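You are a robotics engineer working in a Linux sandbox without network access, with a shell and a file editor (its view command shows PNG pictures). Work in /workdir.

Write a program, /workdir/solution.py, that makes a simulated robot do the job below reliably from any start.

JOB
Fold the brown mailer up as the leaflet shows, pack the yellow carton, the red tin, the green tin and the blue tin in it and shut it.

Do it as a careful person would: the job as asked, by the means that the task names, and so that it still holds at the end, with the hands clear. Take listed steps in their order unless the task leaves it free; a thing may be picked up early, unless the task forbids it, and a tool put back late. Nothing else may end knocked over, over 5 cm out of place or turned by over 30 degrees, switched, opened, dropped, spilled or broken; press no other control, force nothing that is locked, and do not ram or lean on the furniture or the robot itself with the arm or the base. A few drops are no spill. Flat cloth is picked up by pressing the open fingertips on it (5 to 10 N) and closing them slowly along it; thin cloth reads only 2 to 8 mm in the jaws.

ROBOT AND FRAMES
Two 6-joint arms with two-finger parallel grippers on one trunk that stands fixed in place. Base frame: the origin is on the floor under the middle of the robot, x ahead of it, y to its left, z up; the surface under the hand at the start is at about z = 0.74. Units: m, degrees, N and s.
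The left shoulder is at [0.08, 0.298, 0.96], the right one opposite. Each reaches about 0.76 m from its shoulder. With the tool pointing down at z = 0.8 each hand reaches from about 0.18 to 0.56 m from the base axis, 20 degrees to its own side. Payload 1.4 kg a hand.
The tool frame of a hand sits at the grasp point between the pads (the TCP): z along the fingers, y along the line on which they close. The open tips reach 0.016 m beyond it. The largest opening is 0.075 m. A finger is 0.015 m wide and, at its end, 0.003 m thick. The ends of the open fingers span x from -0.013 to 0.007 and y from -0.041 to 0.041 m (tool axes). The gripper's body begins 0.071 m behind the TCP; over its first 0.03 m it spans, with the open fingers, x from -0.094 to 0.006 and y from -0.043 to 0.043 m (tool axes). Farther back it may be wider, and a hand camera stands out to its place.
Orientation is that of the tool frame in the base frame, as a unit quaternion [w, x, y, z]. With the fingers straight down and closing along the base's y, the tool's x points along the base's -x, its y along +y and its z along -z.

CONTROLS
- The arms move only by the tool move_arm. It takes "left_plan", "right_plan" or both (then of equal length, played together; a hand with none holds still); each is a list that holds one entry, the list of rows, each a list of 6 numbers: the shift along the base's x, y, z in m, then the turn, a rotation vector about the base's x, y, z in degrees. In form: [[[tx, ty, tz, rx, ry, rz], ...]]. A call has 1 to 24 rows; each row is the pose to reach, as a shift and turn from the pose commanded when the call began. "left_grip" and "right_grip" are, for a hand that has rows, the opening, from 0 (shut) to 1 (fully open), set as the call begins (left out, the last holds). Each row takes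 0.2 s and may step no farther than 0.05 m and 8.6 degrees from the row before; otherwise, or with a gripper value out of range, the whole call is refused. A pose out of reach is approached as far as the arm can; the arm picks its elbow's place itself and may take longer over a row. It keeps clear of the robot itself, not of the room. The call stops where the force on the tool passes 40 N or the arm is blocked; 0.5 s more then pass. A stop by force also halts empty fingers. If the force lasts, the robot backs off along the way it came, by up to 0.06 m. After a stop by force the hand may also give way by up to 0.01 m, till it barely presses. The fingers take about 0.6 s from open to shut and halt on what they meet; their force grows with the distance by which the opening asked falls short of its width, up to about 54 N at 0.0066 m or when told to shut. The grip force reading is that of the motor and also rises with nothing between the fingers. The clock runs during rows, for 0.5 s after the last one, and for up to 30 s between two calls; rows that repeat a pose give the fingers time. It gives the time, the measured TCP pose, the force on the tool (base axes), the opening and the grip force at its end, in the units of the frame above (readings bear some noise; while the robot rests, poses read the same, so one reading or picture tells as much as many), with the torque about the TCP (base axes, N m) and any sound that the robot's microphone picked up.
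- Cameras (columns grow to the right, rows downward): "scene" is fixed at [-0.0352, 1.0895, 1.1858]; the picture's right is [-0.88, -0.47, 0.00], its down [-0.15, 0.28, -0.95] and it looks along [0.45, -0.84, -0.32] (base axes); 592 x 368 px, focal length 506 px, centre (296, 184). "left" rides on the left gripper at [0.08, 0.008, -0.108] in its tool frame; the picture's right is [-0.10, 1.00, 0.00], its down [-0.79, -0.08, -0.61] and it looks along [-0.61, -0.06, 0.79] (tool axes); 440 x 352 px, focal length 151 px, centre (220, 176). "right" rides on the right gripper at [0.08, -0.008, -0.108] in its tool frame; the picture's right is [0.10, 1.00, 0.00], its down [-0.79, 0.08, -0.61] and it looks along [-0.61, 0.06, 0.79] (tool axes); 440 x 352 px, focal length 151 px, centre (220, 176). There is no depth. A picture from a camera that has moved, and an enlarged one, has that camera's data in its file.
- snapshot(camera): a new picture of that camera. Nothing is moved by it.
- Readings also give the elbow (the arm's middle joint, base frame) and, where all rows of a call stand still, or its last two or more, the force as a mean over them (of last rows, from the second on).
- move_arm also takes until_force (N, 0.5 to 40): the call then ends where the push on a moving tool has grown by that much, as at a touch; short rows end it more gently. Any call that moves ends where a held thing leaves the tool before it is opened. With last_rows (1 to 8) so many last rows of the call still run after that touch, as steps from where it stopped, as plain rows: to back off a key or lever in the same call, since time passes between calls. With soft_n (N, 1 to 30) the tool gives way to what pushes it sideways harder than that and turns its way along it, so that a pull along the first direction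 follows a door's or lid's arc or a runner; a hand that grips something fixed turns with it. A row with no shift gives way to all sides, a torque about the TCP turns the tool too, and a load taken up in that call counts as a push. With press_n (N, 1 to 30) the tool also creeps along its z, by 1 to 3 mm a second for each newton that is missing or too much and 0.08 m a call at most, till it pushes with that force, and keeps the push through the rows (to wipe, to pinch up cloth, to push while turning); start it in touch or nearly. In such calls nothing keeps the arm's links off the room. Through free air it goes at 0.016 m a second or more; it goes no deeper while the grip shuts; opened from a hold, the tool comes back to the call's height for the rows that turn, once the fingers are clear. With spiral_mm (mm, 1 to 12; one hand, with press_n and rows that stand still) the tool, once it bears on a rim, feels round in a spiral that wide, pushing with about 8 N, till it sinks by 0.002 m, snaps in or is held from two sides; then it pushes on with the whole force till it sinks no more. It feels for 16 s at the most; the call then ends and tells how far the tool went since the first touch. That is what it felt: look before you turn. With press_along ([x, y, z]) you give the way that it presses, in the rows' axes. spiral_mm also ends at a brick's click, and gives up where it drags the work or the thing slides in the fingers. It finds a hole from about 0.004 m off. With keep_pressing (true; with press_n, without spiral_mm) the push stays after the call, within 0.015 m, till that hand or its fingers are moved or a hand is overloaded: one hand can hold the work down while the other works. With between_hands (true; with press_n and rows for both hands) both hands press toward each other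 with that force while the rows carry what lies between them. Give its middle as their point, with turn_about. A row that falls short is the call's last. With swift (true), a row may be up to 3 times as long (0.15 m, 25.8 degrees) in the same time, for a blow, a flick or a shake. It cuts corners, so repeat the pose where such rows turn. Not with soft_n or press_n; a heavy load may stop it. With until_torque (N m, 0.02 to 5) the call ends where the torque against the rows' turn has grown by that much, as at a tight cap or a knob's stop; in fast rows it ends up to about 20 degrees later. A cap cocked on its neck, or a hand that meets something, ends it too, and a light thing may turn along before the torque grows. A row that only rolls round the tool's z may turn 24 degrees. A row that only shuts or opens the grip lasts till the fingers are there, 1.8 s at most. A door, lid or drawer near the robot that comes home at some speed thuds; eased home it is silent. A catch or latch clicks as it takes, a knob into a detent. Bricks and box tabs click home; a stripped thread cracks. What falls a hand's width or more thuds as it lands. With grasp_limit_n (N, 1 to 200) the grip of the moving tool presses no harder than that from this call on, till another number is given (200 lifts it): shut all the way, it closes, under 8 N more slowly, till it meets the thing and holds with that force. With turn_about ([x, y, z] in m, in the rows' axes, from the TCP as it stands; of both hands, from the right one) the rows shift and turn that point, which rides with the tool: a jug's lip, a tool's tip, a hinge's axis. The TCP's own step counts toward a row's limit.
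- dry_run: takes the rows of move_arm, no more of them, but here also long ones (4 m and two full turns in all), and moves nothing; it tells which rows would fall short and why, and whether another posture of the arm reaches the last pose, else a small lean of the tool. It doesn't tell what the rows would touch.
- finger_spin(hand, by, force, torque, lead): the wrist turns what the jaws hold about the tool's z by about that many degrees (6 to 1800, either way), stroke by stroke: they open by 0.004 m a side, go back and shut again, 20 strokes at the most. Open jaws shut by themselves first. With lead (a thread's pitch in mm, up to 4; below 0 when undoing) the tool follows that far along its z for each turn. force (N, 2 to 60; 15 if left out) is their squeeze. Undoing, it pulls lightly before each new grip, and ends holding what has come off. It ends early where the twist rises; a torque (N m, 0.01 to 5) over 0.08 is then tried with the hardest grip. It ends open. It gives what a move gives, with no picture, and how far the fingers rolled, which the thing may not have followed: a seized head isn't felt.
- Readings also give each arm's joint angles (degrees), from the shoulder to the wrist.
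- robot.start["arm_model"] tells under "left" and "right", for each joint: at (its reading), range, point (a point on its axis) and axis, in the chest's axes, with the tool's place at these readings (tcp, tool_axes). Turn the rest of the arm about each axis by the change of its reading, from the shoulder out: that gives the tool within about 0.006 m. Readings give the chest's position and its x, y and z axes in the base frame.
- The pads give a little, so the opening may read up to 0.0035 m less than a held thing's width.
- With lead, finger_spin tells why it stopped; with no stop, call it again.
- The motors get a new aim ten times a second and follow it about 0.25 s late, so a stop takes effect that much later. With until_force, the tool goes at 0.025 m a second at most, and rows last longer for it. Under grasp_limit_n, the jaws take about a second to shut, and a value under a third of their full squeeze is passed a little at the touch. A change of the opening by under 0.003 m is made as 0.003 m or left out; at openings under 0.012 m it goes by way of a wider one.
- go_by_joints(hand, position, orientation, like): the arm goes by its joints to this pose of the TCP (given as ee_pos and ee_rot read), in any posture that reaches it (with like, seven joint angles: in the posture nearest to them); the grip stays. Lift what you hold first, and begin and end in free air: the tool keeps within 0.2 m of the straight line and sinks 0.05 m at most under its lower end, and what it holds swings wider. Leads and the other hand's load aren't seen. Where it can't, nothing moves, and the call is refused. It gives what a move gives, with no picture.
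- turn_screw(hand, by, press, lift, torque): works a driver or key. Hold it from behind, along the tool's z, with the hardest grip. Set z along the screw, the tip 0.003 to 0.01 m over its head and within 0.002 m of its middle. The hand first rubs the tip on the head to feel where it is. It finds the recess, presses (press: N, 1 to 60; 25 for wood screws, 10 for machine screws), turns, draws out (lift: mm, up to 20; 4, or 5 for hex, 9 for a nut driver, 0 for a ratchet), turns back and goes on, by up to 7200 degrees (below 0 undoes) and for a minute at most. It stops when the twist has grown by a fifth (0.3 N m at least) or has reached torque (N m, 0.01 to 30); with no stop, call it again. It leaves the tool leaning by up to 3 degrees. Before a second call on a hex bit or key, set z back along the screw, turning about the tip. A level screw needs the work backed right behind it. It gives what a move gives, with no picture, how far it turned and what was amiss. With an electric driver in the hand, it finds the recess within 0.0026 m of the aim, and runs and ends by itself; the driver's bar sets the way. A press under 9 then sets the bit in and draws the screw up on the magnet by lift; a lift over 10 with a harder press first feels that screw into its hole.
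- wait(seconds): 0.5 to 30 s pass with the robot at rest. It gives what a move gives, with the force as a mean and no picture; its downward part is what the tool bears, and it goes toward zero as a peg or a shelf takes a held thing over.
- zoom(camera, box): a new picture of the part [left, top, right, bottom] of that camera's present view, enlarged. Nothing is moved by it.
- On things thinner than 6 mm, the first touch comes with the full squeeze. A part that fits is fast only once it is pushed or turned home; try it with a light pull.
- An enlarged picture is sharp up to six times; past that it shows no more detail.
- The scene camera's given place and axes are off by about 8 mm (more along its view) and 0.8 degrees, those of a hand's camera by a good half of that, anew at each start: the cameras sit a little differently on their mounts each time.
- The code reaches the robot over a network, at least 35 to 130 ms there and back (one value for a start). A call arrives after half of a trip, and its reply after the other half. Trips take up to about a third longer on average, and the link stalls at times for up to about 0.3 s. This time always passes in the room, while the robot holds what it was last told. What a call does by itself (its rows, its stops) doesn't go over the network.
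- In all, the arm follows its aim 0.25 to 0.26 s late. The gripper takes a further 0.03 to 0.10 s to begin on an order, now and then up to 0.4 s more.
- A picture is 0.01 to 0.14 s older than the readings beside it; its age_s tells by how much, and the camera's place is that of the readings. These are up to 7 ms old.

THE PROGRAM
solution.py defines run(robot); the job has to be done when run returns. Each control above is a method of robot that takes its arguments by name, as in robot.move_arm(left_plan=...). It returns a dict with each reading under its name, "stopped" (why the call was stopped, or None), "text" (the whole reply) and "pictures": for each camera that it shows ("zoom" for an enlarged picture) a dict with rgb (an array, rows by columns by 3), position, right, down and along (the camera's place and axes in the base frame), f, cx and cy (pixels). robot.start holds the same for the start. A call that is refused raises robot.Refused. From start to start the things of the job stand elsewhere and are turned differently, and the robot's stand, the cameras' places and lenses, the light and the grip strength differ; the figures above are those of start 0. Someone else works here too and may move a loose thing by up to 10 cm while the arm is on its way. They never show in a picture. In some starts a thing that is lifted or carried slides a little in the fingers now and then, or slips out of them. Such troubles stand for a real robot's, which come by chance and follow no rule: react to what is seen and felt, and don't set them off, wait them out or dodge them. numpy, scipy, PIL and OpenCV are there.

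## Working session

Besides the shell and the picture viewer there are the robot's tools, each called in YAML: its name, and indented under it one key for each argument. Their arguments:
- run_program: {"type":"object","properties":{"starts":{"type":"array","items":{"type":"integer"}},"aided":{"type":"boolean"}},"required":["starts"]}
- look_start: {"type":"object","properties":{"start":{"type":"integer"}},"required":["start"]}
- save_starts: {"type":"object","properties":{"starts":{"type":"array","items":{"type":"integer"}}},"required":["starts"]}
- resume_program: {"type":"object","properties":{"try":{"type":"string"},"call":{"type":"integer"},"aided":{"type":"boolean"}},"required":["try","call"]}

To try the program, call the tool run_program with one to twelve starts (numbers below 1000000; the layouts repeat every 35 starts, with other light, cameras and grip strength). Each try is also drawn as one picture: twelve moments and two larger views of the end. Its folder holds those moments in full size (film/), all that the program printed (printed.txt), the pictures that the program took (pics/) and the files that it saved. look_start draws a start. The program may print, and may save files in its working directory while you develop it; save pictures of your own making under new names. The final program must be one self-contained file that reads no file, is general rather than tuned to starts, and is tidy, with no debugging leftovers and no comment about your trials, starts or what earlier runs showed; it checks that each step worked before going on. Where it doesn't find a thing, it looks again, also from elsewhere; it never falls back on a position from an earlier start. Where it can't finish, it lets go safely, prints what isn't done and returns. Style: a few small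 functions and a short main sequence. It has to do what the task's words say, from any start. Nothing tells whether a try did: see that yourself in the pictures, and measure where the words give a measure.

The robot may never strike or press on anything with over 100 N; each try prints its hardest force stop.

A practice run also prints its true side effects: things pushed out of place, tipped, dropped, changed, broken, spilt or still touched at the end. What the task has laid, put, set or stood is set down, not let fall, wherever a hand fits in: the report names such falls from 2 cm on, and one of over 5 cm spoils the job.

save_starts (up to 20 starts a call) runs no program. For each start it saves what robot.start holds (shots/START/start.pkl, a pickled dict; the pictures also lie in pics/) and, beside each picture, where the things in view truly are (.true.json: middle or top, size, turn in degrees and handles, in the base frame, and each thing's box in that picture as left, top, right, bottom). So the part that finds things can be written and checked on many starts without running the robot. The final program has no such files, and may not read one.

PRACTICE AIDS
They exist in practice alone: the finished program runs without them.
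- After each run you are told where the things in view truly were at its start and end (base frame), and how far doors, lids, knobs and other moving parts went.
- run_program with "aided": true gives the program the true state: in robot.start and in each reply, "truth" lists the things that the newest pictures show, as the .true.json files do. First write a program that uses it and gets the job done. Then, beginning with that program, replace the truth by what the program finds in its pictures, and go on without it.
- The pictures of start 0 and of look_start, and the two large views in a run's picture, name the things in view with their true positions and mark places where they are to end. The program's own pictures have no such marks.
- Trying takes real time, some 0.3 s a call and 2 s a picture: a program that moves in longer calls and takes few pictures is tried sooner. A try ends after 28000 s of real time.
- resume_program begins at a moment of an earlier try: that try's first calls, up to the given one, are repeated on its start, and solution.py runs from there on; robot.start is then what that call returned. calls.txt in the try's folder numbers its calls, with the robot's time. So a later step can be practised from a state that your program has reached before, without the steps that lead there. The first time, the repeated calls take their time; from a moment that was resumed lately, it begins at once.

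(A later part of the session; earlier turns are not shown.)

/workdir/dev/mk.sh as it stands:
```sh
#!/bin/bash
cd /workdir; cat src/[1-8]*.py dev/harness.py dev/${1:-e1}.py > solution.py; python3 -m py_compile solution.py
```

```bash
cd /workdir && cat src/70_strokes.py src/75_goods.py
```

```text
# ---------------------------------------------------------------- planning strokes

def touch(R, point, normal, tip=TIP):
    """Tool poses that lay the fingertips on a surface at this point; the normal points to the fingers' side."""
    return pose(point + (np.abs(normal @ R) @ TIP_HALF)[..., None] * normal - R @ tip, R)


def choices(*families):
    """Every mix of some families of values, with its cost; a family maps values to costs."""
    for mix in itertools.product(*[family.items() for family in families]):
        yield *[value for value, _ in mix], sum(cost for _, cost in mix)


def near(best, step, count, cost):
    """A family of values round the best one, which cost more with each step."""
    return {best + i * step: abs(i) * cost for i in range(-count, count + 1)}


class Stroke:
    """A way of one tool, with the shape that the mailer has at each of its poses."""

    def __init__(self, arm, tools, shapes, gaps, score):
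        self.arm, self.tools, self.shapes, self.gaps, self.score = arm, tools, shapes, gaps, score
        self.place = shapes[0].place

    def balls(self):
        balls = [coarse(self.arm.balls(q, gap)) for q, gap in zip(self.arm.joints_for(self.tools), self.gaps)]
        return [np.concatenate(part) for part in zip(*balls)]

    def follow(self, mailer):
        """Go along with a small shift of the mailer."""
        if not within(self.place, mailer.place, 0.01, 4):
            raise Upset('the mailer keeps moving')
        self.tools, self.place = mailer.place @ inv(self.place) @ self.tools, mailer.place


def rank(cell, arm, ways, shapes, gap=0, touched=(), ignored=(), beside=None, count=1, depth=0.03):
    """The best of these ways (pairs of cost and poses): within reach, with room all round, and cheap.

    The last `depth` of the fingers may meet the touched panels. beside holds balls to keep clear of.
    """
    if not ways:
        return []
    cost, tools = (np.array(column) for column in zip(*ways))
    joints, gap = arm.joints_for(tools), np.broadcast_to(gap, len(shapes))
    reach = joint_room(joints).min(1) - np.maximum(np.abs(np.diff(joints, axis=1)).max((1, 2), initial=0) - 90, 0)
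    cost = cost + np.maximum(15 - reach, 0) * 0.5
    order, strokes = [i for i in np.argsort(cost, kind='stable') if reach[i] > 3], []
    others = [name for name in PANELS if name not in touched and name not in ignored]
    for first in range(0, len(order), 40):
        keep = np.array(order[first:first + 40])
        if len(strokes) >= count and strokes[count - 1].score > 12 - cost[keep[0]]:
            break
        room = np.full(len(keep), 0.012)
        for step in np.argsort(np.arange(len(shapes)) % 3, kind='stable'):
            centres, radii = balls = arm.balls(joints[keep, step], gap[step])
            back = np.r_[np.tile(TIP[2] - FINGER[:, 2], 2), np.ones(len(radii) - 2 * len(FINGER))]
            gaps = [cell.fixed_gaps(balls), (centres[..., 2] - TABLE - radii)[:, back > 0.03].min(1) * 2,
                    (shapes[step].clearance(centres[:, back > depth], touched) - radii[back > depth]).min(1),
                    (shapes[step].clearance(centres, others) - radii).min(1)]
            if beside is not None:
                gaps.append((ball_gaps(coarse(balls), beside) - 0.014) / 2)
            room = np.min([room] + gaps, 0)
            keep, room = keep[room > 0], room[room > 0]
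            if not len(keep):
                break
        strokes += [Stroke(arm, tools[i], shapes, gap, left * 1000 - cost[i]) for i, left in zip(keep, room)]
        strokes.sort(key=lambda stroke: -stroke.score)
    return strokes[:count]


def flat_panels(shapes):
    return [name for name in PANELS if all(shape.frames[name][2, 2] > 0.995 for shape in shapes)]


def side_turn(arm, lean, pitch):
    """The hand leaning to its own side of the mailer, and pitched toward the robot, with the jaws across the side wall."""
    return rot(Y, -pitch * (1 - lean / 54)) @ leaning(lean, arm.side * 90, 90 - 90 * arm.side)


def side_choices():
    return choices(near(0, 0.0125, 2, 1.5), {0: 0, 7: 1, 14: 2, 21: 3.5, 28: 5})


# ---------------------------------------------------------------- holding and sliding the mailer

def approach(cell, stroke, way=None):
    """Come to just short of a stroke's first pose, along the fingers or this way, and see that the mailer is still there."""
    arm, way = stroke.arm, -stroke.tools[0][:3, 2] if way is None else way
    cell.travel(arm, moved(stroke.tools[0], 0.03 * way), stroke.gaps[0])
    if not cell.other(arm).push.any():
        cell.look()
    stroke.follow(cell.mailer)
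    cell.follow(arm, [moved(stroke.tools[0], 0.008 * way)], rest=1)
    cell.settle(arm)


def press_down(cell, arm, tool, force):
    """From just above, press the fingertips down at this pose. Returns how much higher they rest."""
    arm.push = -2 * Z
    cell.follow(arm, [moved(tool, -0.001 * Z)], pace=0.004, rest=1)
    arm.push = -7 * Z
    cell.follow(arm, [tool], rest=1)
    higher = arm.tip[2] - apply(tool, TIP)[2]
    for share in (0.6, 1):
        arm.push = -max(share * force, 7) * Z
        cell.follow(arm, [moved(tool, higher * Z)], rest=1)
    return higher


def let_go(cell, arm, way, gap=None):
    """Stop pushing, open to this gap, and draw the hand away."""
    arm.slacken()
    if gap is not None:
        cell.follow(arm, [arm.aim], grip=gap, rest=3, grasp_limit_n=200)
    cell.follow(arm, [arm.aim, moved(arm.aim, way)], pace=0.015)


class Press:
    """A hold with the open fingertips on the flat card, at some mix of these places; the first ones are the best."""

    def __init__(self, us, vs):
        self.spots = {(u, v): 100 * (abs(u - us[0]) + abs(v - vs[0])) for u in us for v in vs}

    def ways(self, cell, arm, shapes, beside):
        turns, flat = list(choices(near(0, 15, 12, 0), near(0, 12, 3, 1.5))), flat_panels(shapes)
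        R, costs = np.array([rot(Z, spin) @ rot(Y, pitch) @ DOWN for spin, pitch, _ in turns]), np.array([cost for *_, cost in turns])
        place, back, holds = shapes[0].place, pose(-np.r_[np.zeros(len(shapes)), 0.04, 0.08][:, None] * Z), []
        for gap in (FULL_GAP, 0.045):
            ways = []
            for (u, v), extra in self.spots.items():
                tips = [u, v, 0] + np.array([1, -1])[:, None, None] * R[:, :, 1] * (gap / 2 + 0.002)
                borne = np.any([(PANELS[name].beyond(tips) < -0.005).all(0) for name in flat], 0) & cell.borne(apply(place, tips)).all(0)
                ways += [(cost + extra + 70 * (FULL_GAP - gap), place @ tool @ back)
                         for cost, tool in zip(costs[borne], touch(R[borne], np.array([u, v, CARD]), Z))]
            holds += rank(cell, arm, ways, shapes + shapes[:1] * 2, gap, flat, beside=beside, depth=0.02)
        return holds

    def take(self, cell, hold):
        approach(cell, hold, Z)
        press_down(cell, hold.arm, hold.tools[0], 23)

    def leave(self, cell, arm):
        let_go(cell, arm, -0.08 * arm.tool[:3, 2])


class Pinch:
    """A hold with a finished side wall, or else the front wall, between the jaws."""

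    def ways(self, cell, arm, shapes, beside=None):
        grips = [(cost, side_turn(arm, 0, pitch), (along, arm.side * 0.0998, 0.014)) for along, pitch, cost in side_choices()]
        grips += [(cost + 5, rot(X, -arm.side * tilt) @ rot(Z, spin) @ DOWN, (-0.0645, arm.side * along, 0.028 + abs(tilt) / 5000))
                  for along, tilt, spin, cost in choices(near(0.035, 0.015, 2, 0.5), near(10, 10, 4, 0.5), {90: 0, -90: 0})]
        shapes = shapes[:1] + shapes + shapes[-1:]
        places = moved(np.array([shape.place for shape in shapes]), np.r_[0.061, [0] * (len(shapes) - 2), 0.061][:, None] * Z)
        return rank(cell, arm, [(cost, places @ touch(R, np.array(point), Z)) for cost, R, point in grips], shapes, 0.026, beside=beside)

    def take(self, cell, hold):
        approach(cell, hold, Z)
        arm, astride = hold.arm, hold.tools[1:2]
        cell.follow(arm, astride, rest=1)
        cell.settle(arm)
        cell.follow(arm, astride, grip=0, rest=4, grasp_limit_n=50)
        arm.push = -12 * Z
        cell.follow(arm, astride, rest=1)
        cell.look()

    def leave(self, cell, arm):
        let_go(cell, arm, 0.075 * Z, 0.03)


def drag_ways(cell, shapes):
    """A way for each hand to draw the blank through these shapes with its fingertips on a side panel."""
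    strokes = []
    for arm in cell.arms.values():
        ways = [(cost, [shape.place @ touch(leaning(lean, toward, spin), np.array([u, v * arm.side, CARD]), Z) for shape in shapes])
                for u, v, lean, toward, spin, cost in choices(near(0, 0.04, 1, 2), near(0.135, 0.06, 1, 2), {0: 0, 15: 3},
                                                              near(0, 90, 2, 0), near(0, 30, 5, 0))]
        ways = [(cost, tools) for cost, tools in ways if cell.borne(np.array(tools)[:, :3, 3]).all()]
        strokes += rank(cell, arm, ways, shapes, touched=flat_panels(shapes), beside=strokes[0].balls() if strokes else None, depth=0.02)
    return strokes * (len(strokes) == 2)


def drag(cell, strokes):
    for stroke in strokes:
        cell.travel(stroke.arm, moved(stroke.tools[0], 0.03 * Z), 0)
    for stroke in strokes:
        approach(cell, stroke, Z)
        stroke.tools = moved(stroke.tools, press_down(cell, stroke.arm, stroke.tools[0], 9) * Z)
    for steps in ([1, 2], [3, 4], [5, 6], [6]):
        for stroke in strokes:
            stroke.arm.push = -9 * Z + 3 * unit(apply(stroke.tools[-1], TIP) - apply(stroke.tools[0], TIP))
        cell.follow_both({stroke.arm: stroke.tools[steps] for stroke in strokes})
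        for stroke in strokes:
            cell.make_up(stroke.arm, [1, 1, 0, 1, 1, 1])
    for arm in cell.arms.values():
        arm.slacken()
    cell.follow_both({arm: [arm.aim, moved(arm.aim, 0.05 * Z)] for arm in cell.arms.values()}, pace=0.015)


def pull_ways(cell, shapes):
    """The best way for a hand to draw the box through these shapes by a wall."""
    return sorted([way for arm in cell.arms.values() for way in Pinch().ways(cell, arm, shapes)], key=lambda way: way.score)[-1:]


def pull(cell, strokes):
    hold, = strokes
    Pinch().take(cell, hold)
    hold.arm.push = -3 * Z
    cell.follow(hold.arm, hold.tools[2:-1], rest=1)
    Pinch().leave(cell, hold.arm)


# ---------------------------------------------------------------- moving the goods

PAD = np.array([-0.001, 0, 0.008])
LOOKOUTS = np.array([(0.32, 0.1, 1.0), (0.3, 0.5, 1.0), (0.45, 0.25, 1.0)])
PACKED = {'yellow carton': (0.002, -0.056), 'red tin': (-0.022, 0.052), 'green tin': (0.029, 0.031), 'blue tin': (-0.013, -0.005)}


def locate(cell, names, first=None):
    """Find items in a hand's picture; failing that, look from other places."""
    arms, missing = sorted(cell.arms.values(), key=lambda arm: arm is not first), list(names)
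    for arm, lookout in [(arm, None) for arm in arms] + [(arm, at) for at in LOOKOUTS for arm in arms]:
        if lookout is not None:
            cell.park(cell.other(arm))
            cell.travel(arm, pose(lookout * [1, arm.side, 1], rot(Y, 20) @ DOWN), FULL_GAP)
        view = cell.view(arm)
        for name in list(missing):
            item, miss = find_item(view, name)
            if miss < 0.004:
                cell.items[name] = item
                missing.remove(name)
        if not missing:
            return
    raise Failed(f'the {missing[0]} is nowhere to be seen')


def grasp_ways(cell, arm, item, hold, places, gap, rolls=(0,)):
    """The best way down to the item at one of these places (pairs of cost and pose), however it may be turned there."""
    spins, ways = pose(R=[rot(Z, spin) for spin in range(0, 360, 15 if item.round else 180)]), []
    for roll in rolls:
        tipped = turn_about(-np.sign(roll) * item.size[1] / 2 * Y, X, roll) @ hold
        ways += [(cost + abs(roll) / 4, [moved(tool, rise * Z) for rise in (0.075, 0.04, 0)])
                 for cost, place in places for tool in place @ spins @ tipped]
    return rank(cell, arm, ways, [cell.mailer] * 3, gap, ignored=flat_panels([cell.mailer]))


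def plan_move(cell, name, targets):
    """The strokes that take an item and that put it at one of the targets; both None where there is no way."""
    item, plans = cell.items.pop(name), []
    for pitch, cost in {0: 0, -12: 0.2, -24: 0.5, -33: 1, -42: 1.5, 12: 1, 24: 2}.items():
        R = rot(Y, pitch) @ DOWN
        hold = pose((0.014 + abs(pitch) / 18000) * Z - R @ PAD, R)
        for arm in cell.arms.values():
            if not plans or max(plan[0] for plan in plans) < 23.5 - cost:
                plans += [(take.score + put.score - cost, take, put)
                          for take in grasp_ways(cell, arm, item, hold, [(0, item.place)], item.size[1] + 0.02, (0, -10, 10))
                          for put in grasp_ways(cell, arm, item, hold, targets, item.size[1] + 0.006, (0, -7, 7, -14, 14))]
    cell.items[name] = item
    return max(plans, key=lambda plan: plan[0], default=[None] * 3)[1:]


def nudge_ways(cell, name):
    """Ways to slide an item toward the middle of a hand's reach, with the shut fingertips on its top."""
    item, strokes = cell.items.pop(name), []
    foot, shifts = item.place[:3, 3], 0.06 * np.c_[COMPASS, np.zeros(len(COMPASS))][::2]
    room = [other.distance(foot + shifts) for other in cell.items.values()] + [cell.mailer.clearance(foot + shifts), cell.room_at(foot + shifts)]
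    for arm in cell.arms.values():
        costs = 100 * np.linalg.norm((foot + shifts - [0.38, 0.3 * arm.side, TABLE]) * [1, 0.5, 1], axis=1) + 200 * np.maximum(0.045 - np.min(room, 0), 0)
        ways = []
        for i, pitch, heading, cost in choices(dict(enumerate(costs)), near(-12, 12, 4, 0.3), near(0, 20, 3, 0)):
            tool = touch(rot(Z, heading) @ rot(Y, pitch) @ DOWN, foot + item.size * Z, Z)
            ways.append((cost, [moved(tool, shift) for shift in (0.035 * Z, 0 * Z, shifts[i], shifts[i] + 0.035 * Z)]))
        strokes += rank(cell, arm, ways, [cell.mailer] * 4)
    cell.items[name] = item
    return strokes


def nudge(cell, name):
    """Slide an item that no grasp reaches a little nearer."""
    stroke, planned = max(nudge_ways(cell, name), key=lambda way: way.score, default=None), cell.items[name].place
    if stroke is None:
        raise Failed(f'the {name} is out of reach')
    cell.park(cell.other(stroke.arm))
    cell.travel(stroke.arm, stroke.tools[0], 0)
    locate(cell, [name], stroke.arm)
    if within(planned, cell.items[name].place, 0.008, 181) and within(stroke.arm.tool, stroke.tools[0], 0.02, 10):
        cell.follow(stroke.arm, [moved(stroke.tools[1], 0.008 * Z)], rest=1)
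        cell.settle(stroke.arm)
        stroke.arm.push = -5 * Z
        cell.follow(stroke.arm, stroke.tools[1:2], pace=0.004, rest=1)
        cell.follow(stroke.arm, stroke.tools[2:3], pace=0.005, rest=1)
        let_go(cell, stroke.arm, 0.04 * Z)
        locate(cell, [name], stroke.arm)


def lower(cell, arm, tool):
    """Come straight down to a pose. Tells whether the hand got there."""
    try:
        cell.follow(arm, [moved(tool, 0.026 * Z)], pace=0.012, rest=1)
        cell.settle(arm)
        if not cell.follow(arm, [moved(tool, 0.006 * Z)], pace=0.006, rest=1) or distance(arm.tool, arm.aim)[0] > 0.007:
            return False
        cell.make_up(arm, most=0.5)
        return cell.follow(arm, [tool], pace=0.004, rest=1)
    except Upset:
        return False


def take_item(cell, name, targets):
    """Grasp an item where it now lies and lift it. Returns the stroke that puts it down, or None if that failed."""
    take, put = plan_move(cell, name, targets)
    if take is None:
        return nudge(cell, name)
    arm, planned = take.arm, cell.items[name]
    cell.park(cell.other(arm))
    cell.travel(arm, take.tools[0], planned.size[1] + 0.022)
    cell.follow(arm, take.tools[1:2], pace=0.012, rest=1)
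    locate(cell, [name], arm)
    item = cell.items[name]
    turn = 0 if item.round else (offset(planned.place, item.place)[5] + 90) % 180 - 90
    if distance(planned.place, item.place)[0] > 0.012 or abs(turn) > 10 or not within(arm.tool, take.tools[1], 0.02, 10):
        return None
    tool = pose(item.place[:3, 3], rot(Z, turn)) @ moved(take.tools[2], -planned.place[:3, 3])
    cell.follow(arm, [moved(tool, 0.04 * Z)])
    if lower(cell, arm, tool):
        cell.follow(arm, [tool], grip=0, rest=5, grasp_limit_n=20)
        if holds(arm, item):
            del cell.items[name]
            arm.load = np.array([[*apply(inv(tool) @ item.place, item.size * [x, 0, 0.5]), 0.022] for x in (-0.25, 0.25)])
            cell.follow(arm, [moved(tool, 0.06 * Z)], pace=0.012)
            return put
    release(cell, arm, item)
    return None


def holds(arm, item):
    return abs(arm.gap - item.size[1] + 0.001) < 0.004


def release(cell, arm, item):
    cell.follow(arm, [arm.aim], grip=item.size[1] + 0.007, rest=3, grasp_limit_n=200)
    arm.load = np.zeros((0, 4))
    cell.follow(arm, [moved(arm.aim, 0.075 * Z)], pace=0.012)


def move_item(cell, name, targets):
    """Bring an item to one of the targets, and see that it got there."""
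    for _ in range(8):
        item = cell.items[name]
        put = take_item(cell, name, targets)
        if put:
            cell.travel(put.arm, put.tools[0])
            if holds(put.arm, item):
                lower(cell, put.arm, moved(put.tools[2], -0.001 * Z))
            release(cell, put.arm, item)
            cell.look_at(put.arm, apply(put.tools[2], PAD) + np.c_[0.036 * COMPASS, np.zeros(len(COMPASS))])
            locate(cell, [name], put.arm)
            if min(distance(cell.items[name].place, place)[0] for _, place in targets) < 0.012:
                return
    raise Failed(f'the {name} could not be put in its place')


def clear_away(cell, shapes):
    """Set aside the goods that the mailer would meet as it goes through these shapes. Tells whether there were any."""
    def in_the_way(points, margin):
        room = np.array([shape.clearance(points) for shape in shapes])
        return (room.min(0) < np.minimum(room[0] - 0.004, margin - 0.02)) | (room[-1] < margin)

    names = [name for name, item in cell.items.items() if in_the_way(item.place[:3, 3], 0.08)]
    for name in names:
        spots = np.array([(x, y, TABLE) for x in np.arange(0.26, 0.52, 0.04) for y in np.arange(-0.64, 0.62, 0.04)])
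        room = [cell.items[other].distance(spots) for other in cell.items.keys() - {name}] + [shapes[0].clearance(spots), cell.room_at(spots)]
        spots = spots[cell.borne(spots, 0.05) & (np.min(room, 0) > 0.07) & ~in_the_way(spots, 0.1) & (np.abs(spots[:, 1] + 0.08) > 0.41)]
        costs = 10 * np.linalg.norm(spots - cell.items[name].place[:3, 3], axis=1) + 10 * np.abs(spots[:, 0] - 0.36)
        move_item(cell, name, [(costs[i] - costs.min(), on_table(*spots[i, :2], yaw)) for i in np.argsort(costs)[:4]
                               for yaw in ((0,) if cell.items[name].round else (0, 45, 90, 135))])
    return bool(names)
```

```bash
cd /workdir && cat src/80_folding.py src/85_closing.py
```

```text
# ---------------------------------------------------------------- the strokes that fold the walls

def pry_ways(cell, arm, name, width, alongs):
    """Ways to pinch a flat panel between its edge and the card behind its crease, and to roll it up."""
    mailer, strokes = cell.mailer.folded({name: 0}), []
    out, axis = mailer.way(name, PANELS[name].out), mailer.way(name, PANELS[name].axis)
    for roll in (50, 42, 36, 30):
        rolls, ways = np.linspace(-1.5, roll, 5), []
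        for along, lean, sign, cost in choices(alongs, near(0, 8, 5, 2), {1: 0, -1: 0}):
            point = mailer.point(name, along, width - 0.069, CARD / 2)
            start = touch(rot(out, lean) @ axes(-Z, np.cross(sign * out, -Z)), point, Z, TIP - sign * 0.0355 * Y)
            if cell.borne(point + FULL_GAP * out):
                ways.append((cost + (50 - roll) / 2, [turn_about(point, axis, a) @ start for a in rolls]))
        shapes = [mailer.folded({name: max(a, 0) * 1.1}) for a in rolls]
        strokes += rank(cell, arm, ways, shapes, FULL_GAP, list(PANELS), depth=0.02)
    return strokes


def pry_up(cell, stroke):
    """Give a flat panel a lasting bend, so that a finger fits under it."""
    approach(cell, stroke, Z)
    arm, roll = stroke.arm, offset(*stroke.tools[[0, -1]])[3:]
    inward = np.sign(stroke.tools[0][:3, 1] @ np.cross(roll, Z)) * Y
    press_down(cell, arm, stroke.tools[0], 24)
    start, arm.lead, arm.push_at = arm.tool, np.zeros(6), TIP + 0.015 * inward
    cell.follow(arm, [start], rest=1)
    cell.follow(arm, [start], grip=0.05, rest=5, grasp_limit_n=14)
    start, arm.push_at = arm.tool, TIP + arm.gap / 2 * inward
    tools = [turn_about(apply(start, arm.push_at), roll, a) @ start for a in np.linspace(0, np.linalg.norm(roll), 5)]
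    for tool, force in zip(tools[1:], (22, 18, 15, 15)):
        arm.push = -force * Z
        cell.follow(arm, [tool], pace=0.005)
    cell.follow(arm, tools[2:3], pace=0.006)
    arm.slacken()
    cell.follow(arm, [arm.aim, moved(arm.aim, 0.002 * Z)], grip=FULL_GAP, rest=2, grasp_limit_n=200)
    let_go(cell, arm, -0.04 * arm.tool[:3, 2])


def lay_on(shape, name, turn, along, out):
    """The pose in which the shut fingers touch a panel's outer face, with their tips as near as may be to this point."""
    normal = -shape.way(name, Z)
    tool = touch(shape.place[:3, :3] @ turn, shape.point(name, along, out, -CARD / 2), normal)
    balls = hand_balls(0)[:2 * len(FINGER)]
    local = apply(inv(shape.frames[name]) @ tool, balls[:, :3])
    return moved(tool, normal * (local[:, 2] + balls[:, 3])[PANELS[name].beyond(local) < 0.001].max(initial=0))


def skim(mailer, turn, u, v):
    """The pose with the fingertips just clear of the table at this place."""
    return touch(mailer.place[:3, :3] @ turn, apply(mailer.place, [u, v, 0.003]), Z)


def front_wall_ways(cell, arm):
    """Ways to slip the shut fingers under the front wall's edge, and to carry it up and over."""
    mailer, rest = cell.mailer, cell.mailer.angles['front']
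    bends = [rest, rest, *np.linspace(rest + 10, 130, 7), 143, 154]
    shapes = [mailer.folded({'front': bend}) for bend in bends]
    edge = apply(inv(mailer.place), mailer.point('front', 0, 0.0646))[0]
    ways = []
    for along, lean, turned, spin, cost in choices(near(arm.side * 0.045, 0.03, 1, 1), near(52, 6, 2, 2.5), near(0, 12, 3, 1.5),
                                                   {0: 0, 180: 0}):
        turns = [leaning(np.interp(bend, (60, 138), (lean, 35)), 180 + turned, spin) for bend in bends]
        path = [lay_on(shape, 'front', turn, along, 0.0646 - min(bend / 2000, 0.018)) for shape, turn, bend in zip(shapes, turns, bends)]
        entry = ([skim(mailer, turns[0], edge + u, along) for u in (-0.008, min(rest / 2500, 0.012))] if rest < 45
                 else [moved(path[0], mailer.way('front', -air * Z)) for air in (0.012, 0.004)])
        ways.append((cost, entry + path[2:]))
    return rank(cell, arm, ways, shapes, touched=['front'], depth=0.075, count=3)


def lid_lift_ways(cell, arm):
    """Ways to slip the shut fingers under a wing from the side, up to its root, and to lift the lid by it."""
    mailer, side = cell.mailer, arm.side
    shapes = [mailer.folded({'back': bend, 'lid': 0.15 * bend}) for bend in (0, 0, 0, 15, 35, 60, 88)]
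    ways = []
    for lean, turned, cost in choices(near(55, 5, 1, 2), near(0, 12, 2, 1.5)):
        turn = leaning(lean, side * (90 + turned), 90 - 90 * side)
        entry = [skim(mailer, turn, 0.195, side * v) for v in (0.156, 0.12, 0.088)]
        ways.append((cost, entry + [moved(entry[2], shape.point('lid', 0, 0.0664) - shapes[0].point('lid', 0, 0.0664))
                                    for shape in shapes[3:]]))
    return rank(cell, arm, ways, shapes, touched=['lid', 'back'], ignored=[arm.name + ' wing'], count=3)


def back_wall_ways(cell, arm):
    """Ways to bring the shut fingers behind the half-raised lid from the side, and to fold the back wall far over."""
    mailer, side, rest = cell.mailer, arm.side, cell.mailer.angles['back']
    bends = [rest, rest, *np.linspace(rest + 8, 154, 8)]
    shapes = [mailer.folded({'back': bend, 'lid': 4 if bend > rest else min(mailer.angles['lid'], 0)}) for bend in bends]
    ways = []
    for lean, toward, spin, cost in choices(near(52, 6, 1, 0), near(65, 15, 3, 0), near(0, 30, 6, 0)):
        path = [lay_on(shape, 'lid', leaning(np.interp(bend, (90, 154), (lean, 28)), side * toward, spin), side * 0.073, 0.018)
                for shape, bend in zip(shapes, bends)]
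        aside = [moved(path[0], mailer.way('lid', [0, side * v, -0.008])) for v in (0.05, 0)]
        ways.append((cost, aside + path[2:]))
    return rank(cell, arm, ways, shapes, touched=['lid', 'back', arm.name + ' wing'], count=3, depth=0.04)


def ear_ways(cell, arm, end):
    """Ways to push an ear round its crease with the shut fingertips, low down and from the side."""
    mailer, name, sign = cell.mailer, f'{arm.name} {end} ear', -1 if end == 'front' else 1
    rest = mailer.angles[name]
    bends = [rest, rest, *np.linspace(rest + 20, 146, 6)]
    shapes, ways = [mailer.folded({name: bend}) for bend in bends], []
    for lean, first, last, spin, cost in choices(near(46, 8, 2, 0.7), near(58, 13, 2, 0.7), near(105, 15, 1, 1), near(0, 30, 6, 0)):
        turns = [leaning(lean, arm.side * (90 - sign * (90 - toward)), spin + arm.side * sign * (first - toward) * 0.7)
                 for toward in np.interp(bends, (0, 140), (first, last))]
        path = [lay_on(shape, name, turn, -sign * 0.017, 0.04) for shape, turn in zip(shapes, turns)]
        ways.append((cost, [moved(path[0], mailer.way(name, -0.008 * Z))] + path[1:]))
    return rank(cell, arm, ways, shapes, touched=[name], count=3, depth=0.06)


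def upright_ways(cell, arm, name):
    """Ways to push the front or back wall upright from outside."""
    mailer, sign = cell.mailer, -1 if name == 'front' else 1
    shapes, ways = [mailer.folded({name: bend}) for bend in (min(mailer.angles[name], 84) - 8, 84, 93)], []
    for along, lean, toward, spin, cost in choices(near(0.065, 0.015, 1, 1), near(25, 12, 2, 0.7), near(50, 25, 2, 0.5), near(0, 30, 6, 0)):
        turn = leaning(lean, arm.side * (90 - sign * (90 - toward)), spin)
        ways.append((cost, [lay_on(shape, name, turn, arm.side * along, 0.045) for shape in shapes]))
    return rank(cell, arm, ways, [mailer] + shapes[1:], touched=[name], count=3, depth=0.04)


def sweep(cell, stroke, free, back, most=0.5, way=None):
    """Play a stroke whose first poses meet no load, stay at its end while the crease sets, and go some poses back."""
    approach(cell, stroke, way)
    arm, tools = stroke.arm, stroke.tools
    cell.follow(arm, tools[:free], pace=0.006)
    cell.shove(arm, [*tools[free:], tools[-1]], most)
    cell.robot.wait(seconds=9)
    arm.slacken()
    cell.follow(arm, tools[::-1][1:back + 1])
    let_go(cell, arm, -0.06 * arm.tool[:3, 2])


def flap_ways(cell, arm, name, points, far, rest):
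    """Ways to pinch a wing or the tuck at one of these points of the blank, to turn it to the far angles, and back to rest."""
    mailer = cell.mailer
    shapes = [mailer] + [mailer.folded({hinge: np.interp(step, (0, 4, 6), (mailer.angles[hinge], far[hinge], rest[hinge])) for hinge in far})
                         for step in range(7)]
    ways = []
    for (u, v), slant, sign, cost in choices(points, near(45, 15, 4, 0.5), {1: 0, -1: 0}):
        z = rot(Z, slant * arm.side) @ -X
        R = axes(z, np.cross(sign * Z, z))
        grip = pose([u, v * arm.side, CARD / 2] - R @ TIP, R)
        ways.append((cost, [mailer.frames[name] @ grip @ pose(-0.037 * Z)] + [shape.frames[name] @ grip for shape in shapes[1:]]))
    return rank(cell, arm, ways, shapes, [0.03, 0.03] + [0.003] * 6, ignored=[name], count=4)


def turn_flap(cell, stroke):
    approach(cell, stroke)
    arm, tools = stroke.arm, stroke.tools
    cell.follow(arm, tools[1:2], rest=1)
    cell.follow(arm, tools[1:2], grip=0, rest=4, grasp_limit_n=40)
    cell.shove(arm, tools[2:6], 0.5)
    cell.robot.wait(seconds=8)
    cell.shove(arm, tools[6:], 0.5)
    let_go(cell, arm, -0.05 * arm.tool[:3, 2], 0.03)


# Raising a side, step by step: the angles of its outer, top and inner creases, how far from the inner crease the
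# fingertips touch, the hand's lean, and its push (N).
RAISE = [(5, 1, 30, 0.05, 54, 0), (20, 3, 36, 0.044, 54, 0), (40, 4, 36, 0.034, 50, 0), (62, 5, 34, 0.02, 42, 0),
         (80, 5, 33, 0.009, 35, 0), (90, 8, 36, 0.009, 30, 4), (90, 25, 38, 0.009, 26, 10), (90, 50, 40, 0.009, 20, 14),
         (90, 75, 42, 0.009, 14, 14), (90, 90, 45, 0.009, 10, 12)]
# Rolling it over with the jaws astride: the same, but with the air at the outer fingertip in place of a push.
ROLL = [(68, 62, 28, 0.044, 36, 0.014), (80, 60, 27, 0.044, 36, 0.001), (90, 60, 27, 0.044, 30, 0), (90, 72, 34, 0.044, 25, 0),
        (90, 80, 42, 0.044, 21, 0), (90, 85, 52, 0.048, 16, 0), (90, 87, 63, 0.053, 10, 0), (90, 87, 74, 0.058, 2, 0),
        (90, 90, 90, 0.058, 0, 0)]


def side_angles(side, outer, top, inner):
    return {side + ' outer': outer, side + ' top': top, side + ' inner': inner}


def side_shape(mailer, side, outer, top, inner):
    ears = {f'{side} {end} ear': max(mailer.angles[f'{side} {end} ear'], outer) for end in ('front', 'back')}
    return mailer.folded(side_angles(side, outer, top, inner) | ears)


def rank_side(cell, arm, ways, shapes, gaps=0):
    return rank(cell, arm, ways, shapes, gaps, [arm.name + ' inner'], depth=0.075, count=3,
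                ignored=[f'{arm.name} {part}' for part in ('outer', 'top', 'front ear', 'back ear')])


def side_raise_ways(cell, arm):
    """Ways to slip the shut fingers under an inner wall, to raise the side, and to bend its narrow top over the ears."""
    mailer, name = cell.mailer, arm.name + ' inner'
    shapes = [side_shape(mailer, arm.name, *step[:3]) for step in RAISE]
    edge, ways = max(abs(apply(inv(mailer.place), mailer.point(name, 0, 0.0633))[1]), 0.23), []
    for along, pitch, cost in side_choices():
        turns = [side_turn(arm, step[4], pitch) for step in RAISE]
        ways.append((cost, [skim(mailer, turns[0], along, arm.side * (edge + v)) for v in (0.008, -0.012)]
                     + [lay_on(shape, name, turn, along, step[3]) for shape, turn, step in zip(shapes, turns, RAISE)]))
    return rank_side(cell, arm, ways, [mailer, mailer] + shapes)


def raise_side(cell, stroke):
    approach(cell, stroke, Z)
    arm, tools = stroke.arm, stroke.tools
    cell.follow(arm, tools[1:2], pace=0.006)
    for tool, shape, (*_, force) in zip(tools[2:], stroke.shapes[2:], RAISE):
        arm.push = force * shape.way(arm.name + ' inner', Z)
        cell.shove(arm, [tool], 0.6, rest=1)
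    cell.robot.wait(seconds=5)
    arm.slacken()
    out = cell.mailer.way('base', arm.side * Y)
    cell.follow(arm, [moved(arm.aim, rise * Z + way * out) for rise, way in ((0, 0), (0.012, 0.01), (0.02, 0.04), (0.04, 0.06))])


def side_roll_ways(cell, arm):
    """Ways to roll a raised side's inner wall down with one finger while the other bears on the outer wall, and to squeeze."""
    mailer, inner, outer = cell.mailer, arm.name + ' inner', arm.name + ' outer'
    shapes = [mailer] + [side_shape(mailer, arm.name, *step[:3]) for step in ROLL]
    ways = []
    for along, pitch, cost in side_choices():
        path, gaps = [], []
        for shape, (*_, radius, lean, air) in zip(shapes, [(0.044, 38, 0.05), *ROLL]):
            R = mailer.place[:3, :3] @ side_turn(arm, lean, pitch)
            point, outward = shape.point(inner, along, radius, -CARD / 2), -shape.way(outer, Z)
            gap = (shape.point(outer, 0, 0, -CARD / 2 - air) - point) @ outward / abs(R[:, 1] @ outward)
            gaps.append(min(gap, FULL_GAP))
            path.append(pose(point - R @ (TIP - arm.side * gaps[-1] / 2 * Y), R))
        ways.append((cost, [moved(path[0], -0.008 * mailer.way(inner, Z))] + path[1:]))
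    return rank_side(cell, arm, ways, shapes, gaps)


def roll_side(cell, stroke):
    """Roll the side over and squeeze it, and then press on its ridge to send the tabs home."""
    approach(cell, stroke)
    arm, tools = stroke.arm, stroke.tools
    for tool, gap in zip(tools[1:-1], stroke.gaps[1:]):
        cell.shove(arm, [tool], 0.4, grip=gap, grasp_limit_n=15)
    cell.follow(arm, [blend(tools[-2], tools[-1], 0.5)], grip=0, rest=4, grasp_limit_n=15)
    cell.follow(arm, tools[-1:], grip=0, rest=5, grasp_limit_n=35)
    flat = 0.006 < arm.gap < 0.0115
    let_go(cell, arm, 0.08 * Z, 0.03)
    if flat:
        along = apply(inv(stroke.place) @ tools[-1], TIP)[0]
        ridge = touch(tools[-1][:3, :3], apply(stroke.place, [along, arm.side * 0.098, 0.068]), Z)
        cell.follow(arm, [moved(ridge, 0.015 * Z)], grip=0, rest=4)
        cell.settle(arm)
        press_down(cell, arm, ridge, 24)
        let_go(cell, arm, 0.04 * Z)


# ---------------------------------------------------------------- shutting

def astride(R, point, toward, gap):
    """The pose with the tip of one pad at a point, and the other pad a gap away on this side of it."""
    return pose(point - R @ (TIP - np.sign(R[:, 1] @ toward) * gap / 2 * Y), R)


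def wing_ways(cell, arm, bend=154, radius=0.037):
    """Ways to push a wing round with one finger, and to squeeze it toward the lid, which the other finger backs."""
    mailer, name = cell.mailer, arm.name + ' wing'
    rest, back = mailer.angles[name], -mailer.way('lid', Z)
    bends = np.r_[rest - 14, np.linspace(rest, 90, 4), 110, 128, 144, bend]
    shapes = [mailer.folded({name: max(a, rest)}) for a in bends]
    points = [mailer.folded({name: a}).point(name, -0.02, radius, -CARD / 2 - 0.003 * (a < 70)) for a in bends]
    gaps = [0.05 if a <= 90 else (mailer.point('lid', 0, 0, -CARD / 2) - point) @ back + max(130 - a, 0) / 4000 for a, point in zip(bends, points)]
    ways = []
    for lean, toward, spin, cost in choices(near(65, 10, 2, 0.7), near(90, 8, 2, 1.5), {90: 0, -90: 0}):
        R = mailer.place[:3, :3] @ leaning(lean, arm.side * toward, spin)
        ways.append((cost, [astride(R, point, back, gap) for point, gap in zip(points, gaps)]))
    return rank(cell, arm, ways, shapes, gaps, [name, 'lid'], count=3, depth=0.075)


def fold_wing(cell, stroke):
    approach(cell, stroke)
    arm, steps = stroke.arm, list(zip(stroke.tools, stroke.gaps))
    for tool, gap in steps[1:] + steps[-1:]:
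        cell.shove(arm, [tool], 0.6, grip=gap, pace=0.005, rest=1)
    cell.robot.wait(seconds=8)
    for tool, gap in steps[-2:-6:-1]:
        cell.follow(arm, [tool], grip=gap)
    let_go(cell, arm, -0.04 * arm.tool[:3, 2])


def shut_ways(cell, arm):
    """Ways to take lid and tuck between the jaws, to squeeze the tuck in, and to bring the lid down with the rear finger."""
    mailer, crease = cell.mailer, cell.mailer.way('lid', Y)
    lid, tuck = mailer.angles['lid'], mailer.angles['tuck']
    steps = [(lid, tuck), (lid, tuck), (max(lid, 18), tuck + 8), (max(lid, 20), 90), (max(lid, 20), 108), (max(lid, 40), 108),
             (60, 108), (71, 106), (73, 100), (77, 97), (84, 93), (89, 90)]
    shapes = [mailer.folded({'lid': a, 'tuck': b}) for a, b in steps]
    on_tuck, on_lid = (np.array([shape.point(name, 0, out, -CARD / 2) for shape in shapes]) for name, out in (('tuck', 0.04), ('lid', 0.085)))
    chords = on_lid - on_tuck
    chords[:2] = chords[2] + 0.004 * unit(chords[2])
    chords[8:] = [gap * mailer.way('base', [cosd(slope), 0, sind(slope)]) for gap, slope in ((0.05, 16), (0.052, 0), (0.056, -6), (0.056, -8))]
    on_tuck[8:] = on_lid[8:] - chords[8:]
    gaps, ways = np.linalg.norm(chords, axis=1), []
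    for along, lean, spin, cost in choices(near(0, 0.02, 2, 1), near(0, 12, 3, 1), {1: 0, -1: 0}):
        path = []
        for point, across, gap in zip(on_tuck, unit(chords), gaps):
            z = rot(across, lean) @ np.cross(crease, across)
            path.append(astride(axes(z, np.cross(spin * across, z)), point + along * crease, across, gap))
        ways.append((cost, [path[0] @ pose(-0.02 * Z)] + path[1:]))
    return rank(cell, arm, ways, shapes, gaps, ['lid', 'tuck', 'front'], count=3, depth=0.02)


def shut_lid(cell, stroke):
    approach(cell, stroke)
    arm, tools = stroke.arm, stroke.tools
    for tool, gap in zip(tools[1:], stroke.gaps[1:]):
        cell.shove(arm, [tool], 0.6, grip=gap, pace=0.005, rest=1)
    rear = np.sign(tools[-1][:3, 1] @ cell.mailer.way('base', X)) * Y
    arm.lead, arm.push, arm.push_at = arm.lead / 2, -10 * Z, TIP + arm.gap / 2 * rear
    cell.follow(arm, tools[-1:], rest=2)
    cell.robot.wait(seconds=15)
    let_go(cell, arm, 0.06 * Z)
```

```bash
cd /workdir && cat src/86_steps.py src/88_main.py; cat dev/lib.py dev/sheet.py
```

```text
# ---------------------------------------------------------------- the steps of the leaflet

class Fold:
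    """One step: the hands and strokes that can do it, the other hand's hold, and the crease angles that it leaves.

    It has worked where the first of these creases stands within the span.
    """

    def __init__(self, what, hands, ways, play, hold, leaves, span, locks=()):
        self.what, self.hands, self.ways, self.play, self.hold = what, hands, ways, play, hold
        self.leaves, self.span, self.locks = leaves, span, locks

    def plan(self, cell):
        """The best stroke with its hold, and their score; None where there is no way."""
        strokes, plans = [stroke for name in self.hands for stroke in self.ways(cell, cell.arms[name])], []
        for stroke in sorted(strokes, key=lambda stroke: -stroke.score):
            if self.hold is None:
                return stroke.score, stroke, None
            if not plans or stroke.score + 6 > max(plan[0] for plan in plans):
                plans += [(stroke.score + hold.score, stroke, hold)
                          for hold in self.hold.ways(cell, cell.other(stroke.arm), stroke.shapes, stroke.balls())]
        return max(plans, key=lambda plan: plan[0], default=None)

    def do(self, cell, stroke, hold):
        """Play the stroke, clear the hands away, and look at what came of it. Tells whether it has worked."""
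        busy, played = stroke.arm, False
        try:
            if hold:
                busy = hold.arm
                self.hold.take(cell, hold)
                busy = stroke.arm
            self.play(cell, stroke)
            played = True
        except Upset:
            withdraw(cell, busy)
        if hold and busy is stroke.arm:
            self.hold.leave(cell, hold.arm)
        was = cell.mailer
        cell.mailer = was.folded(self.leaves if played else {})
        stand_back(cell)
        cell.look({name: (was.angles[name], a) for name, a in self.leaves.items()})
        if not played or not self.span[0] <= cell.mailer.angles[next(iter(self.leaves))] <= self.span[1]:
            return False
        cell.mailer = cell.mailer.folded(dict.fromkeys(self.locks, 90))
        cell.loose -= set(self.locks)
        return True


def withdraw(cell, arm):
    let_go(cell, arm, -0.05 * arm.tool[:3, 2], min(arm.gap + 0.02, FULL_GAP) if arm.gap > 0.001 else None)


def stand_back(cell):
    for arm in sorted(cell.arms.values(), key=lambda arm: -arm.tip[2]):
        cell.park(arm)


def pry(name, width, alongs, rest):
    return Fold('pry up the ' + name, SIDE, partial(pry_ways, name=name, width=width, alongs=alongs), pry_up, None,
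                {name: rest}, (0.55 * rest, 180))


def ear(side, end):
    return Fold(f'turn in the {side} {end} ear', [side], partial(ear_ways, end=end), partial(sweep, free=2, back=4),
                Press((0, -0.02, 0.02), SIDE[side] * np.array([0, -0.03, -0.06])), {f'{side} {end} ear': 84}, (62, 120))


def upright(name):
    return Fold(f'set the {name} wall upright', SIDE, partial(upright_ways, name=name), partial(sweep, free=1, back=2, way=Z),
                Press((0, -0.02, 0.02), (0, -0.04, 0.04)), {name: 87}, (77, 105))


def side_wall(side, hold):
    locks = [*side_angles(side, 90, 90, 90), side + ' front ear', side + ' back ear', 'front', 'back']
    return [Fold(f'raise the {side} side', [side], side_raise_ways, raise_side, hold, side_angles(side, 50, 50, 24), (35, 100)),
            Fold(f'roll over the {side} side', [side], side_roll_ways, roll_side, hold, side_angles(side, 90, 90, 90), (80, 100), locks)]


def wing(side):
    return Fold(f'fold the {side} wing', [side], wing_ways, fold_wing, Pinch(), {side + ' wing': 93}, (84, 112))


END_WALLS = [
    pry('right wing', 0.0568, near(0.017, 0.012, 1, 2), 14),
    pry('front', 0.0646, {-0.05: 0, 0.05: 0, -0.075: 2, 0.075: 2}, 26),
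    Fold('fold up the front wall', SIDE, front_wall_ways, partial(sweep, free=2, back=5, most=1.3, way=Z),
         Press((0.04, 0.055), (0, -0.04, 0.04)), {'front': 87, 'left front ear': -20, 'right front ear': -20}, (77, 105)),
    Fold('lift the lid', ['right'], lid_lift_ways, partial(sweep, free=3, back=2, way=Z),
         Press((0, -0.015), (0.03, 0.06, 0)), {'back': 50, 'lid': 4, 'right wing': 25}, (36, 105)),
    Fold('fold up the back wall', ['right'], back_wall_ways, partial(sweep, free=2, back=5, most=1.3),
         Press((0, 0.02, -0.02), (0.19, 0.205)), {'back': 88, 'right wing': 20, 'left back ear': -17, 'right back ear': -17}, (77, 105)),
    Fold('straighten the right wing', ['right'],
         partial(flap_ways, name='right wing', points={(0.205, 0.127): 0}, far={'right wing': -24}, rest={'right wing': -2}), turn_flap,
         Press((0, -0.02, 0.02), (0.06, 0.03, 0.15)), {'right wing': -2}, (-20, 8))]
SIDE_WALLS = [
    *[pry(side + ' inner', 0.0643, {0: 0, -0.008: 1}, 16) for side in SIDE],
    *[ear(side, end) for side in SIDE for end in ('front', 'back')],
    upright('back'), upright('front'),
    *side_wall('left', Press((0, -0.02, 0.02), (-0.03, -0.06))), *side_wall('right', Pinch())]
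FLAPS = [
    wing('left'), wing('right'),
    Fold('fold the tuck', SIDE, partial(flap_ways, name='tuck', points={(0.278, 0.06): 0, (0.278, 0.04): 1, (0.278, 0.02): 2},
                                        far={'tuck': 105, 'lid': -40}, rest={'tuck': 62, 'lid': 8}), turn_flap,
         Pinch(), {'tuck': 62, 'lid': -3}, (48, 95))]
LID = [Fold('shut the lid', SIDE, shut_ways, shut_lid, None, {'lid': 90, 'tuck': 90}, (84, 100))]


# ---------------------------------------------------------------- the job

def places(xs, ys, yaws):
    """Places for the mailer, the best first; the arguments are families of values with costs."""
    return [on_table(x, y, yaw) for x, y, yaw, _ in sorted(choices(xs, ys, yaws), key=lambda mix: mix[-1])]


def next_stop(cell, goal):
    """Where the mailer can slide to on its way to the goal: the goal itself, a place short of the leaflet, or None."""
    def free(start, end):
        room = [cell.room_at(shape.rim()).min() for shape in cell.mailer.at(start).slid(end, 7)]
        return min(room) > min(room[0] - 0.004, 0.015) and room[-1] > 0.015 and cell.borne(end[:3, 3], 0.07)

    stops = [moved(goal, share * (cell.mailer.place - goal)[0, 3] * X) for share in (0, 0.4, 0.7, 1)]
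    return next((stop for stop in stops if free(cell.mailer.place, stop) and free(stop, goal)), None)


def rehearse(cell, folds, place):
    """How many of these folds could be done in turn with the mailer at this place and the goods out of the way."""
    stage = copy.copy(cell)
    stage.mailer, stage.items = cell.mailer.at(place), {}
    for count, fold in enumerate(folds):
        if fold.plan(stage) is None:
            return count
        stage.mailer = stage.mailer.folded(fold.leaves)
    return len(folds)


def choose_place(cell, folds, candidates):
    """The number of the first place at which all of these folds can be done, or else the most of them."""
    counts = {}
    for number, place in enumerate(candidates):
        if next_stop(cell, place) is not None:
            counts[number] = rehearse(cell, folds, place)
            if counts[number] == len(folds) or len(counts) > 8 and any(counts.values()):
                break
    if not any(counts.values()):
        raise Failed(f'there is no room to {folds[0].what}')
    return max(counts, key=counts.get)


def bring(cell, goal):
    """Slide the mailer to a place, with the goods out of its way."""
    for _ in range(6):
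        stop = next_stop(cell, goal)
        if stop is not None and clear_away(cell, cell.mailer.slid(stop, 7) + [cell.mailer.at(goal)]):
            stand_back(cell)
            cell.look()
        if stop is None or within(cell.mailer.place, goal, 0.01, 2.5):
            return
        ways, play = (pull_ways, pull) if cell.mailer.angles['left outer'] == 90 else (drag_ways, drag)
        paths = (cell.mailer.slid(blend(cell.mailer.place, stop, share), 7) for share in (1, 0.6, 0.3))
        strokes = next(filter(None, (ways(cell, shapes) for shapes in paths)), None)
        if strokes is None:
            return
        try:
            play(cell, strokes)
            cell.mailer = strokes[0].shapes[-1]
        except Upset:
            for stroke in strokes:
                withdraw(cell, stroke.arm)
        stand_back(cell)
        cell.look()


def work(cell, folds, candidates):
    """Do these folds in turn, each till it has worked, and move the mailer where it leaves no room for the next."""
    place = None
    for number, fold in enumerate(folds):
        untried = list(candidates)
        for _ in range(5):
            plan = place is not None and within(cell.mailer.place, place, 0.03, 10) and fold.plan(cell)
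            if not plan:
                place = untried.pop(choose_place(cell, folds[number:], untried))
                bring(cell, place)
                plan = fold.plan(cell)
            if plan and fold.do(cell, *plan[1:]):
                break
        else:
            raise Failed(f'the hands did not manage to {fold.what}')


def find_things(cell):
    calibrate(cell)
    locate(cell, GOODS)
    stand_back(cell)
    cell.look()


def fold_walls(cell):
    work(cell, END_WALLS, places({0.39: 0, 0.41: 1, 0.37: 1, 0.355: 3}, {-0.1: 0, -0.06: 0.6, -0.14: 0.5, -0.18: 2}, {-42: 0, -50: 0.7, -36: 1.2}))
    work(cell, SIDE_WALLS, places({0.39: 0, 0.405: 1.5, 0.375: 1.4, 0.36: 3}, near(-0.07, 0.04, 3, 0.5), {1: 0, 8: 2, -7: 2}))


def pack(cell):
    for name, (u, v) in PACKED.items():
        move_item(cell, name, [(0, cell.mailer.place @ pose([u, v, CARD]))])
    cell.items = {}
    stand_back(cell)
    cell.look()


def shut(cell):
    work(cell, FLAPS, [cell.mailer.place] + places(near(0.36, 0.02, 2, 1), near(-0.07, 0.04, 2, 0.5), near(0, 12, 1, 1.5)))
    work(cell, LID, places(near(0.36, 0.02, 2, 1), {-0.03: 0, -0.07: 0.5, -0.11: 2}, {-40: 0, -50: 0.7, -30: 1.2}))


def let_be(cell):
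    """Set down what a hand holds, and bring both hands clear as far as may be."""
    for arm in cell.arms.values():
        try:
            if len(arm.load):
                lower(cell, arm, moved(arm.tool, (TABLE + 0.008 - arm.tip[2]) * Z))
                arm.load = np.zeros((0, 4))
            withdraw(cell, arm)
            cell.park(arm)
        except Failed:
            print(f'The {arm.name} hand could not be brought clear.')


JOB = {'finding the things': find_things, 'folding the mailer': fold_walls, 'packing it': pack, 'shutting it': shut}


def run(robot):
    cell, left = Cell(robot), list(JOB)
    try:
        for step in JOB.values():
            step(cell)
            left.pop(0)
    except (Failed, robot.Refused) as why:
        print(f'Stopped, as {why}. Not done: {", ".join(left)}.')
        if cell.mailer is not None:
            let_be(cell)
import glob,pickle,json,sys,os
for f in sorted(glob.glob('/workdir/src/*.py')): exec(open(f).read())
from PIL import Image
np.set_printoptions(precision=2,suppress=True,linewidth=200)
def rundir(run):
    return sorted(glob.glob('/workdir/runs/*'))[-1] if run=='last' else glob.glob('/workdir/runs/'+run+'*')[0]
def load(run='last'):
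    return pickle.load(open(rundir(run)+'/log.pkl','rb'))
def shot(s):
    d=pickle.load(open(f'/workdir/shots/{s}/start.pkl','rb')); T={}
    for c in ('scene','left','right'):
        for t in json.load(open(f'/workdir/shots/{s}/pics/000_{c}.true.json'))['things']: T[t['name']]=t
    return d,T
def xyyaw(T): return np.array([T[0,3]*1000,T[1,3]*1000,angle(T[1,0],T[0,0])])
def why_not(cell, arm, ways, shapes, gap=0, touched=(), ignored=(), beside=None, count=1, depth=0.03, top=6):
    cost, tools = (np.array(column) for column in zip(*ways)); joints = arm.joints_for(tools); reach = joint_room(joints).min(1)
    keep=np.nonzero(reach>3)[0][:1500]; print(len(ways),'ways',len(keep),'in reach; best reach',reach.max())
    if not len(keep):
        i=reach.argmax(); print(joints[i]); return []
    cats={}
    for step,shape in enumerate(shapes):
        centres, radii = balls = arm.balls(joints[keep, step], np.broadcast_to(gap,len(shapes))[step])
        back = np.r_[np.tile(TIP[2] - FINGER[:, 2], 2), np.ones(len(radii) - 2 * len(FINGER))]
        g={'fixed':cell.fixed_gaps(balls),'table':(centres[..., 2] - TABLE - radii)[:, back > 0.03].min(1) * 2}
        for n in PANELS:
            if n in ignored: continue
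            m=back>depth if n in touched else back>-1
            g[n]=(shape.clearance(centres[:,m],[n])-radii[m]).min(1)
        if beside is not None: g['beside']=(ball_gaps(coarse(balls), beside) - 0.014) / 2
        for k,v in g.items(): cats[k,step]=v
    keys=list(cats); A=np.array([cats[k] for k in keys])*1000
    for j in np.argsort(-A.min(0))[:top]:
        o=np.argsort(A[:,j])[:4]; print(keep[j],'cost',cost[keep[j]],'reach %.0f'%reach[keep[j]],tools[keep[j],0,:3,2],tools[keep[j],0,:3,0],[(keys[i],round(A[i,j],1)) for i in o])
    return []
import sys,glob,os
from PIL import Image,ImageDraw
def sheet(files,cols=3,w=592,out='/tmp/a.png'):
    ims=[Image.open(f).convert('RGB') for f in files]
    ims=[i.resize((w,int(i.height*w/i.width)),Image.LANCZOS) for i in ims]
    rows=[ims[i:i+cols] for i in range(0,len(ims),cols)]
    W=Image.new('RGB',(w*cols,sum(max(i.height for i in r) for r in rows)))
    y=0;k=0;d=ImageDraw.Draw(W)
    for r in rows:
        for j,i in enumerate(r):
            W.paste(i,(j*w,y)); d.text((j*w+3,y+3),os.path.basename(files[k])[:-4],fill=(255,255,0)); k+=1
        y+=max(i.height for i in r)
    W.save(out); print(W.size,len(files))
if __name__=='__main__':
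    run=sorted(glob.glob('/workdir/runs/*'))[-1] if sys.argv[1]=='last' else glob.glob('/workdir/runs/'+sys.argv[1]+'*')[0]
    fs=[f for f in sorted(glob.glob(run+'/pics/*.png'),key=lambda f:int(os.path.basename(f).split('_')[0])) if not os.path.basename(f).startswith('000')]
    sl=slice(*[int(p) if p else None for p in sys.argv[2].split(':')]) if len(sys.argv)>2 else slice(None)
    sheet(fs[sl],int(sys.argv[3]) if len(sys.argv)>3 else 3,int(sys.argv[4]) if len(sys.argv)>4 else 592)
```

```bash
cd /workdir && dev/mk.sh full
```

```text
(no output)
```

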